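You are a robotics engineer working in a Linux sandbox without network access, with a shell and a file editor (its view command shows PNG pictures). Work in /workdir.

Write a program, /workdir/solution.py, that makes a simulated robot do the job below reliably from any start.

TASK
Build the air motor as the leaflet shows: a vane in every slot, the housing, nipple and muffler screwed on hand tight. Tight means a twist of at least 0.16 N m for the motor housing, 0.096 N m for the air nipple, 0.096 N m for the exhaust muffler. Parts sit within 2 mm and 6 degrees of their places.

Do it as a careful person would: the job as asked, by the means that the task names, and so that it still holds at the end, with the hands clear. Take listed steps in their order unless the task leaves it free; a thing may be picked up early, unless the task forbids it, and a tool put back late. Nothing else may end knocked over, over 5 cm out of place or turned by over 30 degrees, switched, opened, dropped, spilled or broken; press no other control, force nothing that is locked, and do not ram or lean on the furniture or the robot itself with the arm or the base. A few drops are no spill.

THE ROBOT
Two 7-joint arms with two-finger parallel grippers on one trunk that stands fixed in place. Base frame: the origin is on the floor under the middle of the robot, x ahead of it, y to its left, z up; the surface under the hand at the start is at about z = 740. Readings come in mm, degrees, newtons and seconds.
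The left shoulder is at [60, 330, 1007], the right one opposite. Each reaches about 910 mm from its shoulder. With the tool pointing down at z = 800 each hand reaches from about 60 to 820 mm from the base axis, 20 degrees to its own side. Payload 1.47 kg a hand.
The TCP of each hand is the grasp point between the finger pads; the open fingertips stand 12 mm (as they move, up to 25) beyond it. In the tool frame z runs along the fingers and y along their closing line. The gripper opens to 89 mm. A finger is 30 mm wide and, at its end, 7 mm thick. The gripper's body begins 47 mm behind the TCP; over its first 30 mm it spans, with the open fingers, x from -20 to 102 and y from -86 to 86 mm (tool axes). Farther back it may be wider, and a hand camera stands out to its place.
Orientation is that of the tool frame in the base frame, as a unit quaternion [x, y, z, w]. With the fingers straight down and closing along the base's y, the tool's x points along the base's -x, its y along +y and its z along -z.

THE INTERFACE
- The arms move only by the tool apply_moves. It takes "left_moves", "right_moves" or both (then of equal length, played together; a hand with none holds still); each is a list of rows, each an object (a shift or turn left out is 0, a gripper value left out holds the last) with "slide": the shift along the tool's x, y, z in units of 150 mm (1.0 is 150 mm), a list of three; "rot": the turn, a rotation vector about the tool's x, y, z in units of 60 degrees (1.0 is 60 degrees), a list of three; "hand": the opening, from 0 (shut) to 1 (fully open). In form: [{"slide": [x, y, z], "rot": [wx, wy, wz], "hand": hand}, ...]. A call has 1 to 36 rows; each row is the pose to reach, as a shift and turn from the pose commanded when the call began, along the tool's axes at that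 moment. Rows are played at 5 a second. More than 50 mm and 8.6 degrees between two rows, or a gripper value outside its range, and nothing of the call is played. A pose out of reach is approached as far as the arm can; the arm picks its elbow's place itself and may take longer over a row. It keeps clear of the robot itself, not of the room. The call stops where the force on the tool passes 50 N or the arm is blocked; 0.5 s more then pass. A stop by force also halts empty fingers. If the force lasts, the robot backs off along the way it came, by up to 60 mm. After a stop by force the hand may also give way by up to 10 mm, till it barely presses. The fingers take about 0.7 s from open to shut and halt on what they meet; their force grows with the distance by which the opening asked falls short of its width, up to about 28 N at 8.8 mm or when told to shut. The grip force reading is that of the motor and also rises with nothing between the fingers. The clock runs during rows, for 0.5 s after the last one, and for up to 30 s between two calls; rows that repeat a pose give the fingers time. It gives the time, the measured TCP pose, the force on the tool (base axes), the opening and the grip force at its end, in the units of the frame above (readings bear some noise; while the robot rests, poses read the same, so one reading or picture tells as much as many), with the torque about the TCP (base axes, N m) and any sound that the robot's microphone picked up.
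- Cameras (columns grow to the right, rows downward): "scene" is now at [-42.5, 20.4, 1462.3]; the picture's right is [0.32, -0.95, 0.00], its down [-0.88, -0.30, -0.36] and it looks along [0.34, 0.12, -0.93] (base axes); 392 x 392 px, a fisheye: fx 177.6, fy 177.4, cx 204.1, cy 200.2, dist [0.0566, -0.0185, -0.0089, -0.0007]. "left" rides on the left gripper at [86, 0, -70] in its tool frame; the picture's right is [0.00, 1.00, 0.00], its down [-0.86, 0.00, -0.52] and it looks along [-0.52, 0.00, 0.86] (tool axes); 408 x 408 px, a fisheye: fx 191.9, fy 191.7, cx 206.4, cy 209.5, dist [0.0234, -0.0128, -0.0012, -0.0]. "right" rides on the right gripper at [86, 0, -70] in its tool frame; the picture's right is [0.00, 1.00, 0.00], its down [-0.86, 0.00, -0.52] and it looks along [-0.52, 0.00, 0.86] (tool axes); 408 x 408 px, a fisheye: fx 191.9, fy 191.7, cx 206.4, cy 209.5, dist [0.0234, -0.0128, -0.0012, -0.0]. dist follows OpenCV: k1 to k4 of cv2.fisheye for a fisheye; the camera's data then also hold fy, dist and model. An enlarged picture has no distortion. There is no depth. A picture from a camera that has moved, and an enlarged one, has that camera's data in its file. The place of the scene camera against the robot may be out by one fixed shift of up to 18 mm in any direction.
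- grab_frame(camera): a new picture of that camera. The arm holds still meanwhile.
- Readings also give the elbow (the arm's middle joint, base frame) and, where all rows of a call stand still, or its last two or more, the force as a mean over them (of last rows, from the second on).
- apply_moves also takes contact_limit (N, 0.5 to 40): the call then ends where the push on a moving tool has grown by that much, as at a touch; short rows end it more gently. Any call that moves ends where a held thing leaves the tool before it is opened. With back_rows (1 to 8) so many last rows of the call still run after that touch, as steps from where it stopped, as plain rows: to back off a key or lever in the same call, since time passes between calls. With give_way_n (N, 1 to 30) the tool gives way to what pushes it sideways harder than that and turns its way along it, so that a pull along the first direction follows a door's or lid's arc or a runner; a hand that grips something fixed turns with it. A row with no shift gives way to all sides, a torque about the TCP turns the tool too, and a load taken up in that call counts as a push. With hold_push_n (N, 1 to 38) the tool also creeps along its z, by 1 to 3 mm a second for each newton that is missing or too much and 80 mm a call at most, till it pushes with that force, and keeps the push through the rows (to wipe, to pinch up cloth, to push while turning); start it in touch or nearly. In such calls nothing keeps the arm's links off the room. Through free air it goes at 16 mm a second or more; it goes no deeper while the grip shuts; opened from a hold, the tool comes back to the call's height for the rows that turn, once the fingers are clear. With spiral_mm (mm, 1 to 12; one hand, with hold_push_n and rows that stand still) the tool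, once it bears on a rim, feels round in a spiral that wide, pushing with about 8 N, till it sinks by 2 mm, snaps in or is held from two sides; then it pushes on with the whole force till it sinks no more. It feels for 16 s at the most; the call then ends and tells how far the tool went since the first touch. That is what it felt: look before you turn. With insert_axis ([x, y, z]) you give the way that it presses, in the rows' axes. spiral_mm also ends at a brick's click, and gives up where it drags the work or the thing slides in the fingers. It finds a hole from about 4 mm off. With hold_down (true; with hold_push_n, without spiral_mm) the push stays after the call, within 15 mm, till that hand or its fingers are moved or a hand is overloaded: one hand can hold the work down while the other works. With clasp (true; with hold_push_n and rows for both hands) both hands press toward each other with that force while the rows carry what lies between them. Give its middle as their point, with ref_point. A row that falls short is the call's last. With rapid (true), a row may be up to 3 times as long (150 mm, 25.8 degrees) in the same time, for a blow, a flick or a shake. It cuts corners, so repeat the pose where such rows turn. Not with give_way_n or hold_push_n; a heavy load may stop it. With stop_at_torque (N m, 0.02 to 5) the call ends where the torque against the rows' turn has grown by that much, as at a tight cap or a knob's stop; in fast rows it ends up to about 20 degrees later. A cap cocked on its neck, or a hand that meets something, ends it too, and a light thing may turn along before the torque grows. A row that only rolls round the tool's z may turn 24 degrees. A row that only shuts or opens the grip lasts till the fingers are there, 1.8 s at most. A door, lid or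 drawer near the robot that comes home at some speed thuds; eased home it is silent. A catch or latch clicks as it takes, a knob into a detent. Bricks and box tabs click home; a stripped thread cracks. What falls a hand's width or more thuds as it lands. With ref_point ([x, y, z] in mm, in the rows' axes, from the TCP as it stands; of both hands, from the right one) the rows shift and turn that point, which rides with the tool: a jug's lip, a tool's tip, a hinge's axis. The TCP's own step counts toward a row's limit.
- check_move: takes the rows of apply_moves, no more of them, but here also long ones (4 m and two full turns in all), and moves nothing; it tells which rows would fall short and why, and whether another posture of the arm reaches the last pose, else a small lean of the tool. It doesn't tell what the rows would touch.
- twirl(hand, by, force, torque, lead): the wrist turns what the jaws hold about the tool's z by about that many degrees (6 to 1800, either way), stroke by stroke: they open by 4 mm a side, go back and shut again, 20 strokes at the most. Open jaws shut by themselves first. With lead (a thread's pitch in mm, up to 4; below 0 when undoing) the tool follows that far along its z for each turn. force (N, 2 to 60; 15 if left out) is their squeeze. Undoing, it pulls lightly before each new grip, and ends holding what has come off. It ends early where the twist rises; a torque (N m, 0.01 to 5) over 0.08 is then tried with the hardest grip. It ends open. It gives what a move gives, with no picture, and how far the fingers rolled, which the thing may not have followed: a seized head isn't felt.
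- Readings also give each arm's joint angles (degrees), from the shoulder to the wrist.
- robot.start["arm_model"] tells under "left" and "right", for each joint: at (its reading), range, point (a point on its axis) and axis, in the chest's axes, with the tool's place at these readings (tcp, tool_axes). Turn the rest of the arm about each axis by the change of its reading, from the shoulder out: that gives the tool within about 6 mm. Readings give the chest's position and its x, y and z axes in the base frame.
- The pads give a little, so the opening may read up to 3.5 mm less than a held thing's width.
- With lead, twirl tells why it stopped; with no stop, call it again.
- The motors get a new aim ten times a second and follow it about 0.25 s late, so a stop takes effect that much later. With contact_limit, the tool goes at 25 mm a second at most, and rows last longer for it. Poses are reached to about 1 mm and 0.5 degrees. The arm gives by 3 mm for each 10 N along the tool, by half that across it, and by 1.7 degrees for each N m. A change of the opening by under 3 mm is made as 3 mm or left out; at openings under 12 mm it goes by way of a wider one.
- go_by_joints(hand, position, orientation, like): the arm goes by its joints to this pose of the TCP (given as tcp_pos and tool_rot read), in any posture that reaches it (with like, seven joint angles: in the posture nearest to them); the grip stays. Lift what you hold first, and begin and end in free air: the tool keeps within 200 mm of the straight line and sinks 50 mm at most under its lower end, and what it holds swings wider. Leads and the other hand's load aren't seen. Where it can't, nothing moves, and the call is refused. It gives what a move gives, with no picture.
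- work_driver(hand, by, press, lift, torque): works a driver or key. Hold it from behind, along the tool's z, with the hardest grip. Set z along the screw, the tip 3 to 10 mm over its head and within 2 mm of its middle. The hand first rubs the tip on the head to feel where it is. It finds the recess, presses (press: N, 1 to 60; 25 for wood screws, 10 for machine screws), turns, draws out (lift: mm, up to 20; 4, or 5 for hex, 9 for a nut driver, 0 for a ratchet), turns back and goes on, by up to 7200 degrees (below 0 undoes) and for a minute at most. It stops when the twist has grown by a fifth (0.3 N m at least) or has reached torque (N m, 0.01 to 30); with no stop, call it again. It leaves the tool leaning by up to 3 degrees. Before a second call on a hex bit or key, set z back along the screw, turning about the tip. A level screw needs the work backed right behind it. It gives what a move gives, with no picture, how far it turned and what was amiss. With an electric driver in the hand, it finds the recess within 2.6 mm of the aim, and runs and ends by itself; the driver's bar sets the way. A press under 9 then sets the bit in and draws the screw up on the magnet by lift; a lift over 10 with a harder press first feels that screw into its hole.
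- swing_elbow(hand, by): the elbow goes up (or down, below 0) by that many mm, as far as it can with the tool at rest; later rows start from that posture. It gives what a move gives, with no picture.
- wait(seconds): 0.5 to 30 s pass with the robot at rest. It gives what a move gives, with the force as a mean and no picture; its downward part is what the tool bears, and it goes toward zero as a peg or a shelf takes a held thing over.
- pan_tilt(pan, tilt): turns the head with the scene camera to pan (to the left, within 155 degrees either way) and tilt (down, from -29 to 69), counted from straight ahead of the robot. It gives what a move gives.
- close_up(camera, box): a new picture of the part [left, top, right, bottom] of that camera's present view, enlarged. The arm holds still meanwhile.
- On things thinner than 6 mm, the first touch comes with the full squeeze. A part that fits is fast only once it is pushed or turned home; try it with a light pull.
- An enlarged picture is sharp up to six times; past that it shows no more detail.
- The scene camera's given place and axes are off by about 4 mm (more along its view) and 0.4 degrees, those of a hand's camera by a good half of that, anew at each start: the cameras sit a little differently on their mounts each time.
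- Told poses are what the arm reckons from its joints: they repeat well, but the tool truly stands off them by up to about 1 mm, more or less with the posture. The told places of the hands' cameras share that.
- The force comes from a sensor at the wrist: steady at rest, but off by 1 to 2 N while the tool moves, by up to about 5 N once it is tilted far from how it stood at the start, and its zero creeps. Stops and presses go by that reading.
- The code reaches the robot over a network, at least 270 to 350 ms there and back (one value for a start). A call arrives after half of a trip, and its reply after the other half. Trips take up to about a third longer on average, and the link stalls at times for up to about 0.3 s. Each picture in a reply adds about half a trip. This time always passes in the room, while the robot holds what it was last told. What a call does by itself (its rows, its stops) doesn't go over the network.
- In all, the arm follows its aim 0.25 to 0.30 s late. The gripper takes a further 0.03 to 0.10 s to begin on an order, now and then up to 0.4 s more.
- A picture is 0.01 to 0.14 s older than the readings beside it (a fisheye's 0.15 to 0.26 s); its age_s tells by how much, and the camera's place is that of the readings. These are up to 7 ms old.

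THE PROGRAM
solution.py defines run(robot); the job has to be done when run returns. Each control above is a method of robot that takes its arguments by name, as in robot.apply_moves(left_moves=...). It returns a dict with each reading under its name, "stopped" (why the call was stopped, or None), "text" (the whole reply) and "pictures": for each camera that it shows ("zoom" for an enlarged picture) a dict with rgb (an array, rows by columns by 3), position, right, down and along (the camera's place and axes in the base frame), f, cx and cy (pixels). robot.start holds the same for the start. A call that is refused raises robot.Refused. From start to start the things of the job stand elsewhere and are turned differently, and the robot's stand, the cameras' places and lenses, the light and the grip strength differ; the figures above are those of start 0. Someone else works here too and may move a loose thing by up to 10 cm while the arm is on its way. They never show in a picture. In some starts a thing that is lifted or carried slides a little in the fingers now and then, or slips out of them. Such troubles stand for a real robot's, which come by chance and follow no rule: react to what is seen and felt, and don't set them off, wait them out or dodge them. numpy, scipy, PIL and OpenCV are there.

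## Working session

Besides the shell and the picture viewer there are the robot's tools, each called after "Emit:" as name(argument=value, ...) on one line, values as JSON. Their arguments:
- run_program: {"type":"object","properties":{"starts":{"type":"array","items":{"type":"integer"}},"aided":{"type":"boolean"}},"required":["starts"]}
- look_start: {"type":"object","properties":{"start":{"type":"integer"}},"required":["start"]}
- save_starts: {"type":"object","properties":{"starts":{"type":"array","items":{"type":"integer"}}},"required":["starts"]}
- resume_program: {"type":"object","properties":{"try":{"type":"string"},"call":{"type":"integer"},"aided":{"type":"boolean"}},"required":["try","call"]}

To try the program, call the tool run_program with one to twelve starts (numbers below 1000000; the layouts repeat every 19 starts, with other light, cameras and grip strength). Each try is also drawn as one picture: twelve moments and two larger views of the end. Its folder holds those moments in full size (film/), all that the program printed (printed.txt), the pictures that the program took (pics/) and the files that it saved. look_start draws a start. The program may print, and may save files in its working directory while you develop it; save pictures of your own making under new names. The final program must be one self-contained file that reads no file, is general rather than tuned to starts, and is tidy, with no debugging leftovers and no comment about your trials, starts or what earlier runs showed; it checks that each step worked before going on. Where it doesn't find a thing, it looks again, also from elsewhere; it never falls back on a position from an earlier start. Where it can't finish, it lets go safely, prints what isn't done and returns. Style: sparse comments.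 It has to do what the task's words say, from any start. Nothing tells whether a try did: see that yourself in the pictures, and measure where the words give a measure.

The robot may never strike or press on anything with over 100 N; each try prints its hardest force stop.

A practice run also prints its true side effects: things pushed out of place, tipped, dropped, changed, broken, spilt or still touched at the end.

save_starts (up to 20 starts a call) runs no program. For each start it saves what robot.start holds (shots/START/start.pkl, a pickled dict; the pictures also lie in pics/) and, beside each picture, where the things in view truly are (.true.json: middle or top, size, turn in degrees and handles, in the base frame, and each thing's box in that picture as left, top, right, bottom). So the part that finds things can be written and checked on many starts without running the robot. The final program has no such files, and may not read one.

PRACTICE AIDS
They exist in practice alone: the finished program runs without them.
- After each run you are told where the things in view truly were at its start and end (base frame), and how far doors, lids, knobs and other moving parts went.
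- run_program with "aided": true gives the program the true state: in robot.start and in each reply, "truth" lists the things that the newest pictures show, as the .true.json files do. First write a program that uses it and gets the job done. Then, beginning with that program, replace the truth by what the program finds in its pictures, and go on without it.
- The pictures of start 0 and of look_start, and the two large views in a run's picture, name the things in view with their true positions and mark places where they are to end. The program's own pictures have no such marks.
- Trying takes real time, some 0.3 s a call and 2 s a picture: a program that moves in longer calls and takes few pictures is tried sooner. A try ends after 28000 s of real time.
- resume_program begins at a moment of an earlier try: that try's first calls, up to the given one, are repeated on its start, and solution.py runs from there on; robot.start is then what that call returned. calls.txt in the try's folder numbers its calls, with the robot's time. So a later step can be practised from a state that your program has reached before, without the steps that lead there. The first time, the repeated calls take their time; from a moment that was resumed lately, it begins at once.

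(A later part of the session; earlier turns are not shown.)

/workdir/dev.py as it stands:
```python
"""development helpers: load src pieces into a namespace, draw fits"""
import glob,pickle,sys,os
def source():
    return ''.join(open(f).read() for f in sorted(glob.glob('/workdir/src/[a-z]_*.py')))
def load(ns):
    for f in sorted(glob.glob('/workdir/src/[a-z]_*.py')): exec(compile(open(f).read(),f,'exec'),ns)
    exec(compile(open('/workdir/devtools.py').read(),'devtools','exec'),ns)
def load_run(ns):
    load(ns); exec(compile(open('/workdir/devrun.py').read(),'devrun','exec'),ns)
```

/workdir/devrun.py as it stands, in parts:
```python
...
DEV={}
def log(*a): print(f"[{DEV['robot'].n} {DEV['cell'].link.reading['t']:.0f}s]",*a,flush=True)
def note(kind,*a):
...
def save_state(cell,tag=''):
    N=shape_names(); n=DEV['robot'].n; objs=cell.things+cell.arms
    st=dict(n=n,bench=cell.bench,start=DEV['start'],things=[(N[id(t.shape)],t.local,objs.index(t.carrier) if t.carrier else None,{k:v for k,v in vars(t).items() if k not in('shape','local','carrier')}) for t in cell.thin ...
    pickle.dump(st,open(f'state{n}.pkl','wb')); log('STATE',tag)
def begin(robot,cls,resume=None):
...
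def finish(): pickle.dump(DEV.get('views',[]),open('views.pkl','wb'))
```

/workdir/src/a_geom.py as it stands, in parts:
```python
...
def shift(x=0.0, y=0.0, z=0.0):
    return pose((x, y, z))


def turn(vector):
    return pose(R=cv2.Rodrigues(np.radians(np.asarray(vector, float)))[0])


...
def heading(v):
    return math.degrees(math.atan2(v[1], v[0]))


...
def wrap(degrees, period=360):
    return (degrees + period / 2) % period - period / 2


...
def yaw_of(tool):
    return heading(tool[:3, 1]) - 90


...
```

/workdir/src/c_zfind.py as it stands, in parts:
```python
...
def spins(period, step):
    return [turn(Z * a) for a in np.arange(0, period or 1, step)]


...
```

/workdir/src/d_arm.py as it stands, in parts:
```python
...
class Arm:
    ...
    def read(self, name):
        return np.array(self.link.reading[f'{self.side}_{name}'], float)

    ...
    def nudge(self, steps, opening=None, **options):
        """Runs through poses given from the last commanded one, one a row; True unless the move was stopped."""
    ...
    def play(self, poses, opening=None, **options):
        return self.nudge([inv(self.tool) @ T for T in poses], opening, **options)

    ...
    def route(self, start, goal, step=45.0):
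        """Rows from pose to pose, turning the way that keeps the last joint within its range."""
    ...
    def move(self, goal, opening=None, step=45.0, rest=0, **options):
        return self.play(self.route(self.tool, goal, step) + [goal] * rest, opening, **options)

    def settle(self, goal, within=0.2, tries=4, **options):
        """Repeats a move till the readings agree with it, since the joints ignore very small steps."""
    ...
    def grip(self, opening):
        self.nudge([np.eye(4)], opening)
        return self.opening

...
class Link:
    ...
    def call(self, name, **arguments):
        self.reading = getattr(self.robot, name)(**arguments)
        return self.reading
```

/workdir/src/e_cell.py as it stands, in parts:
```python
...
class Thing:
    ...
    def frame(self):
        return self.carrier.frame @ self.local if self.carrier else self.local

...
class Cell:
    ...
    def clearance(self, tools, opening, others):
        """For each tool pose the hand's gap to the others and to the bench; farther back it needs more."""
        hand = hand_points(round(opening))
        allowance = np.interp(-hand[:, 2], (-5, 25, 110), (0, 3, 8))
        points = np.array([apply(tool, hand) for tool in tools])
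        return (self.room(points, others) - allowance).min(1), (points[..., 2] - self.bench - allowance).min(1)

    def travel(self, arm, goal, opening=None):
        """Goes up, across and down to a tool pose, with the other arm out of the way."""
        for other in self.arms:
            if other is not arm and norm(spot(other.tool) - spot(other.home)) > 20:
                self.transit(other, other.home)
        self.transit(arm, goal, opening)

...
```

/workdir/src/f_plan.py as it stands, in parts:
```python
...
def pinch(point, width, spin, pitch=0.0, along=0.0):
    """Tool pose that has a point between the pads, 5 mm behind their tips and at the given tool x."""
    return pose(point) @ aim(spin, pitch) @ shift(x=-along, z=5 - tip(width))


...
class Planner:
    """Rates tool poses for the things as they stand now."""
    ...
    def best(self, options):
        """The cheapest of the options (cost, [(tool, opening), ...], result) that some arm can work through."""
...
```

View /workdir/pics/v.png

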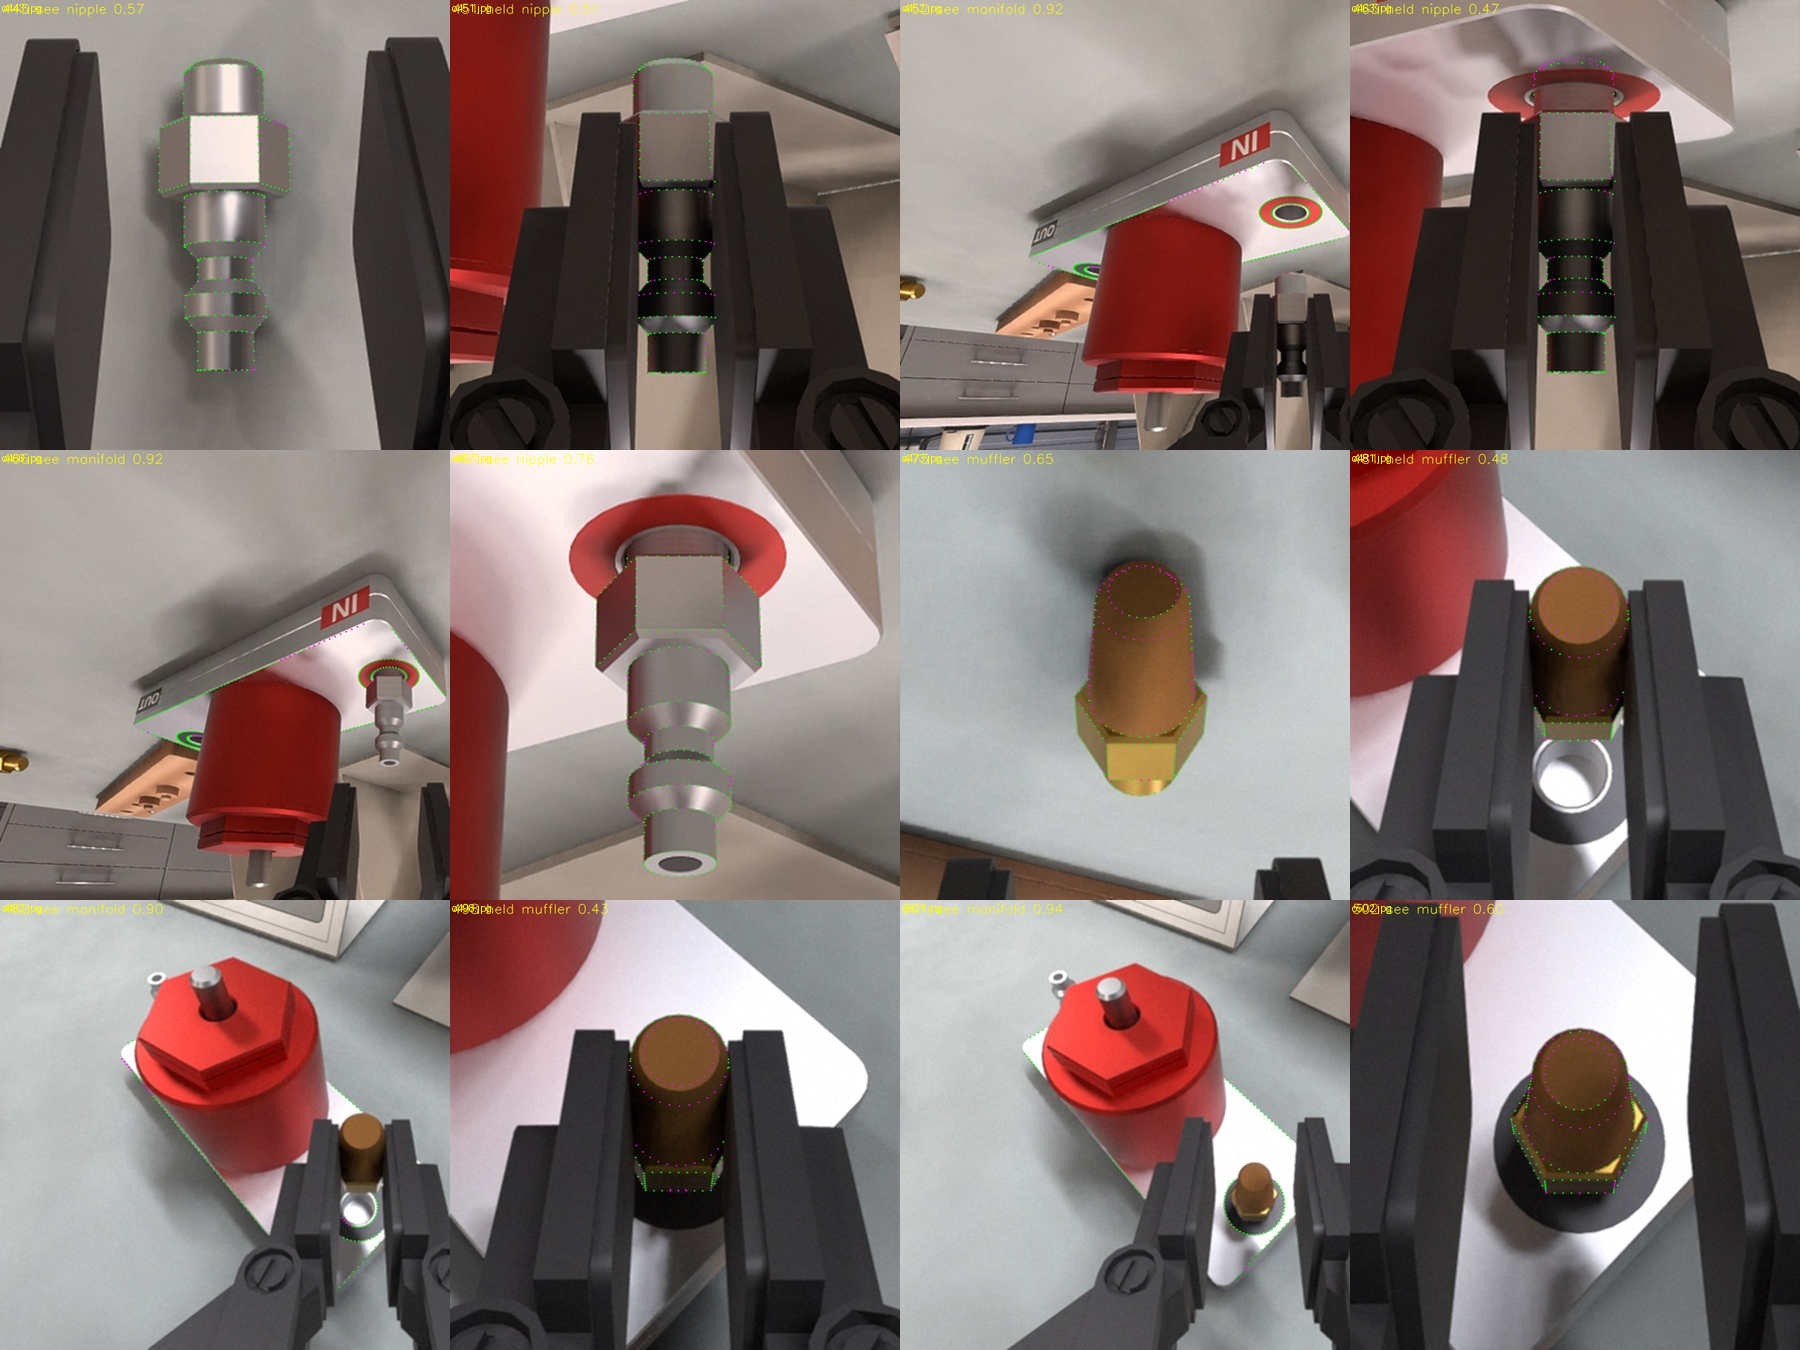

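```bash
cd /workdir && cat > solution.py <<'EOF'
import sys; sys.path.insert(0,'/workdir')
import dev; dev.load_run(globals())
def run(robot):
    c=begin(robot,Handling,'018_start8/state502.pkl')
    try:
        M=c.the(MANIFOLD)
        def rd(*a): log(*a,'F',arm.read('ft_force'),'T',arm.read('ft_torque'),'o',arm.opening,arm.read('grasp_force'),f'yaw {yaw_of(arm.tool):.1f}',(c.link.reading['stopped'] or '')[:40],c.link.reading.get('sound') or '')
        for sh,k in((MUFFLER,-1),(NIPPLE,1)):
            part=c.the(sh); P=Planner(c,part)
            def tool(a): return M.frame@pinch((k*PORT_X,0,31),17,a)
            log([(a,round(float(c.clearance([tool(a)],25,P.others)[0][0]),1)) for a in (90+90*k+d for d in range(-45,46,5))])
            arm,a0=P.best((0,[(tool(a-d),25) for d in(0,15,30,45,60)],a) for a in range(0,360,5))
            log(arm.side,a0)
            c.travel(arm,shift(z=45)@tool(a0),25); c.see(arm,M); c.see(arm,part,2,(2,2,2,2,2,8))
            arm.move(shift(z=20)@tool(a0),rest=1); arm.settle(shift(z=20)@tool(a0),.3)
            arm.move(tool(a0),step=3,rest=1,contact_limit=4); arm.settle(tool(a0),.3); rd('down')
            for i in range(3): c.link.call('wait',seconds=.5); rd('rest')
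            for i in range(30):
                arm.grip(12.5); o=arm.opening
                ok=arm.nudge([turn(Z*a) for a in(6,22,38,54,54)],stop_at_torque=.08); rd(i,o)
                if not ok: break
                arm.grip(25); arm.play(arm.route(arm.tool,tool(a0))+[tool(a0)])
                if i%4==3: c.see(arm,part,2,(2,2,2,2,2,8),spins(60,10))
            save_state(c,'stopped')
            for i in range(3): c.link.call('wait',seconds=.5); rd('rest')
            arm.grip(0); rd('hard')
            for i in range(12 if k>0 else 6):
                arm.nudge([turn(Z*2.5)]*3); rd('n',i)
                if a0+heading(M.frame[:3,0])-yaw_of(arm.tool)>66 and 0: break
                if abs(wrap(yaw_of(tool(a0))-yaw_of(arm.tool)))>66: break
            print(c.link.reading['text'])
            arm.grip(25); rd('open'); arm.move(shift(z=45)@arm.tool,step=10,rest=2); c.see(arm,M); c.see(arm,part,2,(2,2,2,2,2,8),spins(60,10))
    except Exception: traceback.print_exc(file=sys.stdout)
    finish()
EOF
python3 - <<'EOF'
s=open('/workdir/devrun.py').read()
s=s.replace('''*a,flush=True)''','''*a,flush=True,file=LOG)''').replace("DEV={}\n","DEV={}\nLOG=open('log.txt','w')\n")
open('/workdir/devrun.py','w').write(s)
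EOF
```

```text
(no output)
```

Emit:
resume_program(try="018_start8", call=502)

```text
start 8: the program ran to its end; ended at 1195 s after 218 calls; force stops 0; side effects: none; picture: runs/019_start8/film.png
truly, at the start (base frame, mm): motor bearing middle [530.0, -183.0, 768.0], turned -90.0 degrees; motor bearing middle [530.0, -239.0, 768.0], turned -90.0 degrees; cylinder liner middle [400.0, 82.0, 758.0], turned 161.0 degrees; slotted rotor middle [463.0, -401.0, 780.0], turned -23.0 degrees; rotor vane middle [410.0, 365.0, 762.0], turned 0.0 degrees; rotor vane middle [410.0, 329.0, 762.0], turned 0.0 degrees; rotor vane middle [410.0, 293.0, 762.0], turned 0.0 degrees; rotor vane middle [410.0, 257.0, 762.0], turned 0.0 degrees; rotor vane middle [410.0, 221.0, 762.0], turned 0.0 degrees; rotor vane middle [410.0, 185.0, 762.0], turned 0.0 degrees; end plate middle [524.0, 392.0, 747.0], turned -101.0 degrees; motor housing middle [357.0, -31.0, 774.0], turned -127.0 degrees; air nipple middle [358.0, -123.0, 748.0], turned -52.0 degrees; exhaust muffler middle [414.0, -228.0, 748.0], turned -55.0 degrees; motor manifold middle [520.0, 30.0, 777.0], turned -90.0 degrees; fuse leaflet middle [726.0, -190.0, 873.0], turned 90.0 degrees
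truly, at the end (base frame, mm): motor housing middle [519.0, 30.0, 797.0], turned -149.0 degrees; air nipple middle [534.0, 94.0, 775.0], turned 46.0 degrees; motor manifold middle [519.0, 30.0, 777.0], turned -103.0 degrees; motor leaflet middle [722.0, 291.0, 873.0], turned -85.0 degrees; fuse leaflet middle [726.0, -190.0, 873.0], turned 90.0 degrees
t: 1000.8
left_tcp_pos: [300.1, 449.7, 1000.2]
left_tool_rot: [-0.706, 0.708, -0.001, 0.001]
left_ft_force: [0.5, -0.2, 0.3]
left_mean force: [0.36, -0.26, 0.37]
left_ft_torque: [0.04, 0.07, 0.0]
left_opening: 21.6
left_grasp_force: 0.0
left_joint angles: [26.0, -56.4, -36.6, 145.1, -29.9, 85.8, -84.3]
left_elbow: [-125.1, 455.0, 1203.9]
right_tcp_pos: [503.9, -32.9, 790.3]
right_tool_rot: [-0.483, 0.876, -0.001, -0.002]
right_ft_force: [0.6, -0.5, -0.6]
right_mean force: [0.51, -0.47, -0.53]
right_ft_torque: [0.06, 0.07, 0.37]
right_opening: 17.7
right_grasp_force: 26.5
right_joint angles: [-100.2, -39.4, 128.7, 110.6, 40.2, 50.1, 129.5]
right_elbow: [138.0, -129.2, 1213.0]
right joints allow a turn about the tool's z of: [50.0, -330.0]
chest position: [-0.1, -0.0, 1007.1]
chest axes: [[1.0, 0.0, 0.0], [0.0, 1.0, 0.0], [0.0, 0.0, 1.0]]
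head pan, tilt: [15.4, 39.2]
t: 1190.0
left_tcp_pos: [534.8, 95.2, 789.9]
left_tool_rot: [0.944, 0.33, 0.001, 0.0]
left_ft_force: [0.4, -0.4, 0.4]
left_mean force: [0.44, -0.24, 0.56]
left_ft_torque: [0.05, 0.04, 0.3]
left_opening: 18.0
left_grasp_force: 25.5
left_joint angles: [16.2, 25.9, 10.6, 114.3, -7.3, 40.3, 69.9]
left_elbow: [225.0, 271.9, 1247.9]
right_tcp_pos: [301.2, -449.9, 1000.4]
right_tool_rot: [0.706, 0.708, 0.001, 0.002]
right_ft_force: [0.1, 0.0, -0.6]
right_mean force: [0.19, 0.05, -0.48]
right_ft_torque: [0.02, 0.0, -0.01]
right_opening: 24.3
right_grasp_force: 0.1
right_joint angles: [-111.8, 91.3, 136.6, 139.7, -52.0, 119.0, -52.6]
right_elbow: [-15.8, -616.0, 1038.9]
left joints allow a turn about the tool's z of: [280.0, -150.0]
chest position: [-0.1, -0.0, 1007.1]
chest axes: [[1.0, 0.0, 0.0], [0.0, 1.0, 0.0], [0.0, 0.0, 1.0]]
head pan, tilt: [15.4, 39.2]
```

```bash
cd /workdir && cat runs/019_start8/log.txt | cut -c1-170
```

```text
[502 836s] [(-45, -6.3), (-40, -2.6), (-35, 1.0), (-30, 4.1), (-25, 4.1), (-20, 4.1), (-15, 4.1), (-10, 4.1), (-5, 4.1), (0, 4.1), (5, 4.1), (10, 4.1), (15, 4.1), (20, 4.
[502 836s] right 30
[505 844s] see manifold 0.94 [518.96 31.29 739.64] h76.9 z(0.0,0.0) d [0.9  0.25 0.01] r [-0.   0.  -0.2]
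[506 844s] see muffler 0.64 [504.17 -34.16 758.60] h122.5 z(-0.2,0.2) d [-67.11  -0.37  18.91] r [-0.6  0.4 -0.3]
[512 854s] down F [ 0.5  0.  -0.5] T [0.02 0.07 0.  ] o 23.7 0.1 yaw -253.2  
[513 855s] rest F [ 0.6 -0.2 -0.5] T [ 0.04  0.08 -0.01] o 23.7 0.0 yaw -253.2  
[514 856s] rest F [ 0.6 -0.2 -0.5] T [ 0.04  0.09 -0.01] o 23.7 0.0 yaw -253.2  
[515 858s] rest F [ 0.5  0.  -0.5] T [ 0.02  0.07 -0.01] o 23.7 0.0 yaw -253.2  
[517 861s] 0 18.9 F [ 1.1 -0.1 -0.5] T [ 0.07  0.12 -0.02] o 18.9 15.1 yaw 53.2  
[521 868s] 1 19.2 F [ 0.9 -0.4  0. ] T [ 0.04  0.03 -0.03] o 19.2 15.6 yaw 52.8  
[525 875s] 2 19.5 F [ 0.8 -2.8  0. ] T [0.03 0.07 0.01] o 19.5 15.9 yaw 52.9  
[529 882s] 3 19.5 F [ 0.6 -0.4 -0.1] T [ 0.05  0.04 -0.02] o 19.5 15.9 yaw 53.0  
[532 886s] see muffler 0.68 [503.87 -33.99 757.60] h145.7 z(0.1,-0.2) d [-67.02  -0.04  17.9 ] r [ 0.3  0.3 23.2]
[534 890s] 4 19.2 F [ 0.9 -0.5 -0.4] T [ 0.1   0.06 -0.03] o 19.2 15.4 yaw 52.8  
[538 897s] 5 18.9 F [ 0.  -0.7 -0.4] T [ 0.11  0.05 -0.03] o 16.8 10.7 yaw 52.8  
[542 903s] 6 17.1 F [ 3.   0.2 -0.6] T [0.07 0.04 0.02] o 17.1 10.9 yaw 52.9  
[546 910s] 7 18.0 F [ 0.2 -0.4 -0.6] T [ 0.08  0.04 -0.03] o 17.1 10.7 yaw 52.4  
[549 914s] see muffler 0.61 [504.55 -33.58 756.16] h173.1 z(0.3,-1.3) d [-66.46  -0.61  16.46] r [ 1.2 -0.2 27.5]
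[551 918s] 8 17.1 F [ 0.5 -0.2 -0.2] T [ 0.09  0.08 -0.04] o 16.8 10.6 yaw 53.1  
[555 924s] 9 16.8 F [ 0.5 -0.9 -0.3] T [ 0.05  0.05 -0.03] o 16.8 10.2 yaw 52.9  
[559 931s] 10 16.8 F [ 0.7 -0.1 -0.4] T [ 0.05  0.09 -0.03] o 16.8 10.3 yaw 52.9  
[563 938s] 11 17.1 F [ 0.8 -0.4 -0.4] T [ 0.08  0.08 -0.03] o 16.8 10.5 yaw 53.2  
[566 941s] see muffler 0.59 [503.73 -33.44 755.20] h172.6 z(0.3,-1.4) d [-66.51   0.22  15.5 ] r [ 0.1  0.  -0.6]
[568 945s] 12 17.1 F [ 0.8 -0.2 -0.4] T [ 0.03  0.06 -0.02] o 16.8 10.8 yaw 52.8  
[572 952s] 13 17.1 F [ 0.9 -0.2 -0.1] T [ 0.05  0.07 -0.03] o 17.1 10.4 yaw 52.9  
[576 959s] 14 17.1 F [ 3.   0.5 -0.7] T [ 0.08  0.05 -0.01] o 16.8 10.5 yaw 52.5  
[580 966s] 15 16.8 F [ 0.9 -0.5 -0.5] T [ 0.01  0.07 -0.02] o 16.8 10.4 yaw 52.8  
[583 970s] see muffler 0.58 [503.96 -33.57 754.57] h172.9 z(0.3,-1.5) d [-66.58  -0.04  14.87] r [0.1 0.  0.3]
[585 973s] 16 17.7 F [ 0.5 -0.2 -0.4] T [ 0.07  0.06 -0.03] o 17.1 10.2 yaw 52.9  
[589 981s] 17 18.0 F [ 3.1  0.8 -0.5] T [ 0.1   0.08 -0.02] o 17.1 10.0 yaw 52.8  
[593 987s] 18 17.1 F [ 0.5  0.9 -0.2] T [ 0.01  0.09 -0.14] o 17.1 10.9 yaw 71.6 stopped in row 5 (right hand): the torqu 
[593 987s] STATE stopped
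[594 989s] rest F [ 0.5  0.5 -0.4] T [ 0.03  0.09 -0.14] o 17.1 10.8 yaw 71.6  
[595 990s] rest F [ 0.7  0.6 -0.2] T [ 0.03  0.12 -0.13] o 17.1 10.6 yaw 71.6  
[596 991s] rest F [ 0.7  0.5 -0.3] T [ 0.05  0.11 -0.13] o 17.1 10.5 yaw 71.6  
[597 992s] hard F [ 0.7  0.4 -0.3] T [ 0.03  0.11 -0.18] o 17.1 25.8 yaw 71.9  
[598 994s] n 0 F [ 0.7 -0.5 -0.3] T [0.07 0.05 0.1 ] o 16.8 25.6 yaw 69.6  
[599 995s] n 1 F [ 0.5 -0.6 -0.4] T [0.08 0.06 0.13] o 16.8 25.7 yaw 67.3  
[600 996s] n 2 F [ 0.4 -0.4 -0.4] T [0.07 0.04 0.15] o 17.1 26.1 yaw 64.8  
[601 998s] n 3 F [ 0.6 -0.5 -0.4] T [0.05 0.05 0.17] o 17.1 26.3 yaw 62.2  
[602 999s] n 4 F [ 1.  -0.2 -0.6] T [0.05 0.05 0.29] o 17.1 25.2 yaw 60.1  
[603 1001s] n 5 F [ 0.6 -0.5 -0.6] T [0.06 0.07 0.37] o 17.7 26.5 yaw 57.7  
[604 1002s] open F [ 0.6 -0.3 -0.5] T [ 0.07  0.08 -0.01] o 24.3 0.0 yaw 56.7  
[606 1004s] see manifold 0.88 [518.49 30.86 739.66] h77.2 z(0.0,0.1) d [-0.47 -0.42  0.02] r [-0.   0.   0.3]
[607 1004s] see muffler 0.63 [503.58 -34.02 754.66] h-177.9 z(-0.4,-0.5) d [-66.59   0.22  14.91] r [-1.  -0.8  9. ]
[607 1004s] [(135, -6.3), (140, -2.6), (145, 1.0), (150, 4.1), (155, 4.1), (160, 4.1), (165, 4.1), (170, 4.1), (175, 4.1), (180, 4.1), (185, 4.1), (190, 4.1), (195, 4.1),
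[607 1004s] left 210
[611 1021s] see manifold 0.90 [519.04 30.61 739.68] h76.6 z(0.0,0.1) d [ 0.55 -0.25  0.02] r [ 0.  -0.  -0.6]
[612 1021s] see nipple 0.80 [534.25 95.10 757.58] h46.4 z(-0.1,-0.0) d [66.25  0.12 17.97] r [ 0.1 -0.  -0. ]
[622 1036s] down F [ 0.4 -0.1  0.2] T [0.03 0.06 0.  ] o 24.3 0.0 yaw -73.2  
[623 1037s] rest F [ 0.2 -0.2  0.4] T [0.04 0.03 0.  ] o 24.3 0.0 yaw -73.2  
[624 1038s] rest F [0.4 0.2 0.3] T [-0.02  0.06  0.  ] o 24.3 0.0 yaw -73.2  
[625 1040s] rest F [0.2 0.1 0.6] T [0.   0.02 0.  ] o 24.3 0.1 yaw -73.2  
[627 1043s] 0 16.8 F [-1.3  3.1  0.4] T [0.11 0.03 0.  ] o 16.8 10.1 yaw -127.5  
[631 1050s] 1 16.8 F [0.2 0.3 0.8] T [-0.01  0.07  0.  ] o 16.8 9.9 yaw -127.4  
[635 1056s] 2 16.8 F [ 0.3 -0.1  0.4] T [ 0.02  0.07 -0.02] o 16.8 10.6 yaw -127.4  
[639 1063s] 3 18.0 F [0.4 0.3 0.3] T [-0.02  0.1  -0.03] o 17.1 9.8 yaw -127.3  
[642 1067s] see nipple 0.78 [534.32 95.22 756.71] h53.9 z(-0.1,-0.2) d [66.38  0.07 17.1 ] r [ 0.1 -0.   7.5]
[644 1070s] 4 18.0 F [0.5 0.  0.5] T [0.04 0.06 0.02] o 17.7 11.6 yaw -127.5  
[648 1077s] 5 18.0 F [ 0.5 -0.2  0.2] T [ 0.02  0.01 -0.02] o 17.1 10.0 yaw -127.5  
[652 1084s] 6 18.0 F [ 0.1 -0.2  0.5] T [0.04 0.03 0.01] o 18.0 12.0 yaw -127.2  
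[656 1091s] 7 18.3 F [ 0.8 -0.2  0.5] T [0.06 0.09 0.  ] o 18.3 14.1 yaw -127.6  
[659 1094s] see nipple 0.78 [533.67 95.46 755.88] h63.9 z(-0.1,-0.2) d [66.46  0.77 16.27] r [ 0.  0. 10.]
[661 1099s] 8 19.2 F [0.2 0.1 0.2] T [ 0.01  0.05 -0.02] o 19.2 15.3 yaw -127.2  
[665 1105s] 9 19.5 F [-2.3  0.1  1.1] T [-0.02  0.11  0.01] o 19.5 16.8 yaw -127.7  
[669 1112s] 10 19.5 F [ 0.5 -0.2  0.5] T [ 0.03  0.01 -0.02] o 19.5 15.9 yaw -127.4  
[673 1119s] 11 19.5 F [-2.2  0.   1.1] T [-0.01  0.04  0.01] o 19.5 15.2 yaw -127.7  
[676 1123s] see nipple 0.78 [534.33 95.02 755.04] h87.3 z(-0.1,-0.2) d [66.19  0.02 15.43] r [-0.  -0.1 23.4]
[678 1126s] 12 19.2 F [ 0.2 -0.4  0.6] T [0.07 0.07 0.02] o 19.2 15.0 yaw -127.2  
[682 1135s] 13 18.9 F [ 0.9 -0.7  0.2] T [ 0.05  0.04 -0.02] o 16.8 10.9 yaw -127.4  
[686 1143s] 14 16.8 F [ 0.4 -0.2  0.3] T [0.04 0.08 0.  ] o 16.8 10.4 yaw -127.2  
[690 1150s] 15 16.8 F [ 0.2 -0.1  0.5] T [ 0.02  0.05 -0.02] o 16.8 10.5 yaw -127.7  
[693 1154s] see nipple 0.74 [534.60 95.30 754.29] h112.4 z(-0.2,-0.1) d [66.52 -0.17 14.68] r [-0.1 -0.1 25.2]
[695 1158s] 16 16.8 F [3.4 0.  0.5] T [0.05 0.   0.02] o 16.8 9.9 yaw -127.5  
[699 1165s] 17 17.1 F [-2.2 -1.6  1.2] T [-0.02  0.19  0.01] o 17.1 10.2 yaw -127.2  
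[703 1172s] 18 16.8 F [0.7 0.4 0.6] T [ 0.05  0.08 -0.11] o 17.1 10.2 yaw -119.7 stopped in row 5 (left hand): the torque 
[703 1172s] STATE stopped
[704 1173s] rest F [ 0.6 -0.1  0.5] T [ 0.04  0.08 -0.08] o 17.1 9.7 yaw -119.6  
[705 1174s] rest F [ 0.4 -0.3  0.8] T [ 0.06  0.08 -0.07] o 17.1 10.5 yaw -119.6  
[706 1176s] rest F [ 0.2 -0.5  0.4] T [ 0.07  0.05 -0.07] o 17.1 10.0 yaw -119.6  
[707 1177s] hard F [ 0.5 -0.2  0.4] T [ 0.04  0.08 -0.02] o 17.1 26.4 yaw -119.6  
[708 1179s] n 0 F [0.4 0.1 0.6] T [-0.01  0.04  0.11] o 16.8 25.9 yaw -121.8  
[709 1180s] n 1 F [ 0.4 -0.3  0.6] T [0.03 0.04 0.1 ] o 16.8 25.7 yaw -124.1  
[710 1182s] n 2 F [ 0.4 -0.1  0.4] T [0.02 0.04 0.12] o 16.8 25.5 yaw -126.7  
[711 1183s] n 3 F [0.5 0.  0.5] T [0.04 0.05 0.13] o 17.1 26.1 yaw -129.3  
[712 1184s] n 4 F [ 0.2 -0.3  0.6] T [0.05 0.   0.14] o 17.1 26.1 yaw -131.7  
[713 1186s] n 5 F [ 0.1 -0.5  0.5] T [0.04 0.01 0.13] o 17.1 26.2 yaw -134.1  
[714 1187s] n 6 F [ 0.7 -0.1  0.4] T [0.05 0.02 0.23] o 17.1 25.8 yaw -136.2  
[715 1189s] n 7 F [ 0.2 -0.2  0.7] T [0.02 0.04 0.32] o 17.7 26.0 yaw -139.0  
[716 1190s] n 8 F [ 0.4 -0.4  0.4] T [0.05 0.04 0.3 ] o 18.0 25.5 yaw -141.5  
[717 1191s] open F [ 0.4 -0.2  0.5] T [ 0.05  0.05 -0.01] o 24.9 0.2 yaw -141.9  
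[719 1194s] see manifold 0.94 [519.29 30.87 739.69] h76.6 z(0.0,0.1) d [0.25 0.26 0.01] r [-0.  0. -0.]
[720 1194s] see nipple 0.81 [535.05 95.04 753.95] h166.3 z(-0.1,0.1) d [66.06 -0.47 14.34] r [-0.3  0.  53.9]
```

```bash
cd /workdir && cat runs/011_start8/solution.py; cat runs/012_start8/solution.py | sed -n 3,40p; grep -E "lower|see (bear|liner|rotor|end|hous)" runs/010_start8/printed.txt runs/012_start8/printed.txt | cut -c1-190 | cut -d: -f2-
```

```text
import sys; sys.path.insert(0,'/workdir')
import dev; dev.load_run(globals())
def mount(c,part,level,goals,heights,base=None,hover=82,keep=False):
    M=base or c.the(MANIFOLD)
    plan=Planner(c,part).carry(part.shape,part.frame,[(M.frame@g,k) for g,k in goals]); arm=plan.arm
    log('plan',part.shape.name,arm.side,yaw_of(part.frame@plan.grasp.tool),yaw_of(plan.goal@plan.grasp.tool),plan.grasp.cost)
    place=inv(M.frame)@plan.goal; stop=place[2,3]; place[2,3]=0
    if heights[-1] is None: heights[-1]=stop
    c.pick(part,plan)
    c.travel(arm,M.frame@shift(z=hover)@place@inv(part.local))
    c.see_held(arm,part)
    c.align(arm,part,M,shift(z=hover)@place,1)
    arm.move(M.frame@shift(z=heights[0]+5)@place@inv(part.local),step=10,rest=2)
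    c.align(arm,part,M,shift(z=heights[0]+5)@place)
    z=c.lower(arm,part,M,place,heights)
    save_state(c,'lowered')
    c.see_held(arm,part)
    if keep: return arm
    c.release(arm,part,M.frame@shift(z=level)@place,M)
    c.see(arm,M); c.see(arm,part,2,(2,2,4,3,3,8))
    save_state(c,part.shape.name)
def run(robot):
    c=begin(robot,Handling,'010_start8/state132.pkl')
    try:
        R=c.the(ROTOR); slots=list(range(0,360,60))
        for v in c.all(VANE):
            mount(c,v,7.6,[(turn(Z*a)@shift(x=14.8,z=7.6+d)@turn(Z*f),(d-16)/2) for a in slots for d in(16,20,25) for f in(0,180)],[43.2,None],R,70)
            h=heading(v.local[:3,3]); slots=[a for a in slots if abs(wrap(a-h))>10]
        mount(c,c.the(PLATE),70,[(shift(z=70),0)],[106,74.8,69],hover=125)
        mount(c,c.all(BEARING)[1],76,[(shift(z=82.2)@S,0) for S in spins(360,15)],[106,84.2,79.7],hover=125)
        mount(c,c.the(HOUSING),22,[(shift(z=30)@S,0) for S in spins(360,15)],[76,45,36,30,20],hover=125,keep=True)
    except Exception: traceback.print_exc(file=sys.stdout)
    finish()
def mount(c,part,level,goals,heights,base=None,hover=82,keep=False):
    M=base or c.the(MANIFOLD)
    plan=Planner(c,part).carry(part.shape,part.frame,[(M.frame@g,k) for g,k in goals]); arm=plan.arm
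    log('plan',part.shape.name,arm.side,yaw_of(part.frame@plan.grasp.tool),yaw_of(plan.goal@plan.grasp.tool),plan.grasp.cost)
    place=inv(M.frame)@plan.goal; stop=place[2,3]; place[2,3]=0
    if heights[-1] is None: heights[-1]=stop
    c.pick(part,plan)
    c.travel(arm,M.frame@shift(z=hover)@place@inv(part.local))
    c.see_held(arm,part)
    c.align(arm,part,M,shift(z=hover)@place,1)
    arm.move(M.frame@shift(z=heights[0]+5)@place@inv(part.local),step=10,rest=2)
    c.align(arm,part,M,shift(z=heights[0]+5)@place)
    z=c.lower(arm,part,M,place,heights)
    save_state(c,'lowered')
    c.see_held(arm,part)
    if keep: return arm
    c.release(arm,part,M.frame@shift(z=level)@place,M)
    c.see(arm,M); L=part.local; c.see(arm,part,2,(2,2,4,3,3,8)); part.local=L
    save_state(c,part.shape.name)
def run(robot):
    c=begin(robot,Handling,'011_start8/state324.pkl')
    try:
        for sh,z in((LINER,34),(ROTOR,26.6),(PLATE,70)): t=c.the(sh); t.local=shift(z=z)@turn(Z*heading(t.local[:3,0]))
        mount(c,c.all(BEARING)[1],76,[(shift(z=82.2)@S,0) for S in spins(360,15)],[106,84.2,79.7],hover=125)
        mount(c,c.the(HOUSING),22,[(shift(z=34)@S,0) for S in spins(360,15)],[76,45,36,32,28,24,20],hover=125,keep=True)
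    except Exception: traceback.print_exc(file=sys.stdout)
    finish()
[56 87s] see bearing 0.91 [530.75 -182.88 764.52] h0.8 z(0.0,-0.0) d [0.56 1.76 0.54] r [0.1 0.  0.8]
[68 106s] lower off [-0.02 -0.06  1.29] [-0.2  0.  -0.3] F [-0.7 -0.5  2.1] [-0.15  0.04 30.79] 
[68 106s] STATE lowered
[73 111s] see bearing 0.89 [520.53 30.74 766.51] h-0.1 z(-0.1,-0.8) d [ 0.2   0.07 26.1 ] r [ 0.6 -0.  -0. ]
[77 124s] see liner 0.92 [400.38 82.13 740.39] h-18.2 z(0.1,-0.1) d [-0.54  0.03 -0.32] r [-0.   0.1 -0. ]
[93 153s] lower off [-0.29  0.28  1.57] [ 0.3 -0.3 -0. ] F [ 0.6 -1.6 -0.5] [ 0.51  0.09 34.57] 
[93 153s] STATE lowered
[98 157s] see liner 0.88 [521.02 30.03 774.89] h90.1 z(-0.1,0.1) d [-0.18 -0.17 35.05] r [-0.2 -0.   0.1]
[102 170s] see rotor 0.80 [463.81 -400.70 740.12] h6.9 z(-0.0,-0.0) d [0.03 2.93 0.03] r [ 0. -0.  0.]
[123 202s] lower off [ 0.43  0.35 -0.2 ] [-0.   0.3 -0.3] F [-0.1  0.1 -3.2] [-1.2  -0.06 42.2 ] 
[127 208s] lower off [ 0.17 -0.07  1.01] [-0.  -0.1  0.1] F [-0.4 -0.2  0.2] [-0.12 -0.27 26.61] 
[127 208s] STATE lowered
[132 212s] see rotor 0.87 [520.99 30.34 767.62] h-0.1 z(-0.2,-0.5) d [-0.15 -0.14 27.27] r [ 0.4 -0.1 -0. ]
[328 520s] see bearing 0.82 [530.05 -239.21 764.03] h-0.0 z(0.1,0.0) d [-0.2   1.43  0.05] r [-0.   0.1 -0.1]
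[341 542s] lower off [-0.08  0.09  2.99] [0.  0.2 0.4] F [ 0.3 -0.3 -0.5] [ 0.1   0.16 82.69] stopped in row 17 (right hand): the force on the tool changed by as 
[341 542s] STATE lowered
[346 546s] see bearing 0.87 [520.82 29.98 818.03] h-0.1 z(1.2,1.2) d [-0.08 -1.05 77.92] r [-1.3  1.2 -0. ]
[349 552s] see housing 0.78 [357.19 -30.63 740.12] h52.8 z(-0.1,0.0) d [-1.02  0.08  0.08] r [-0.  -0.1  0.5]
[365 582s] lower off [ 0.02 -0.34  7.27] [ 0.1  0.  -0.3] F [ 0.2  0.1 -2.2] [-0.23  0.01 27.27] stopped in row 31 (right hand): the force on the tool changed by 
[365 582s] STATE lowered
```

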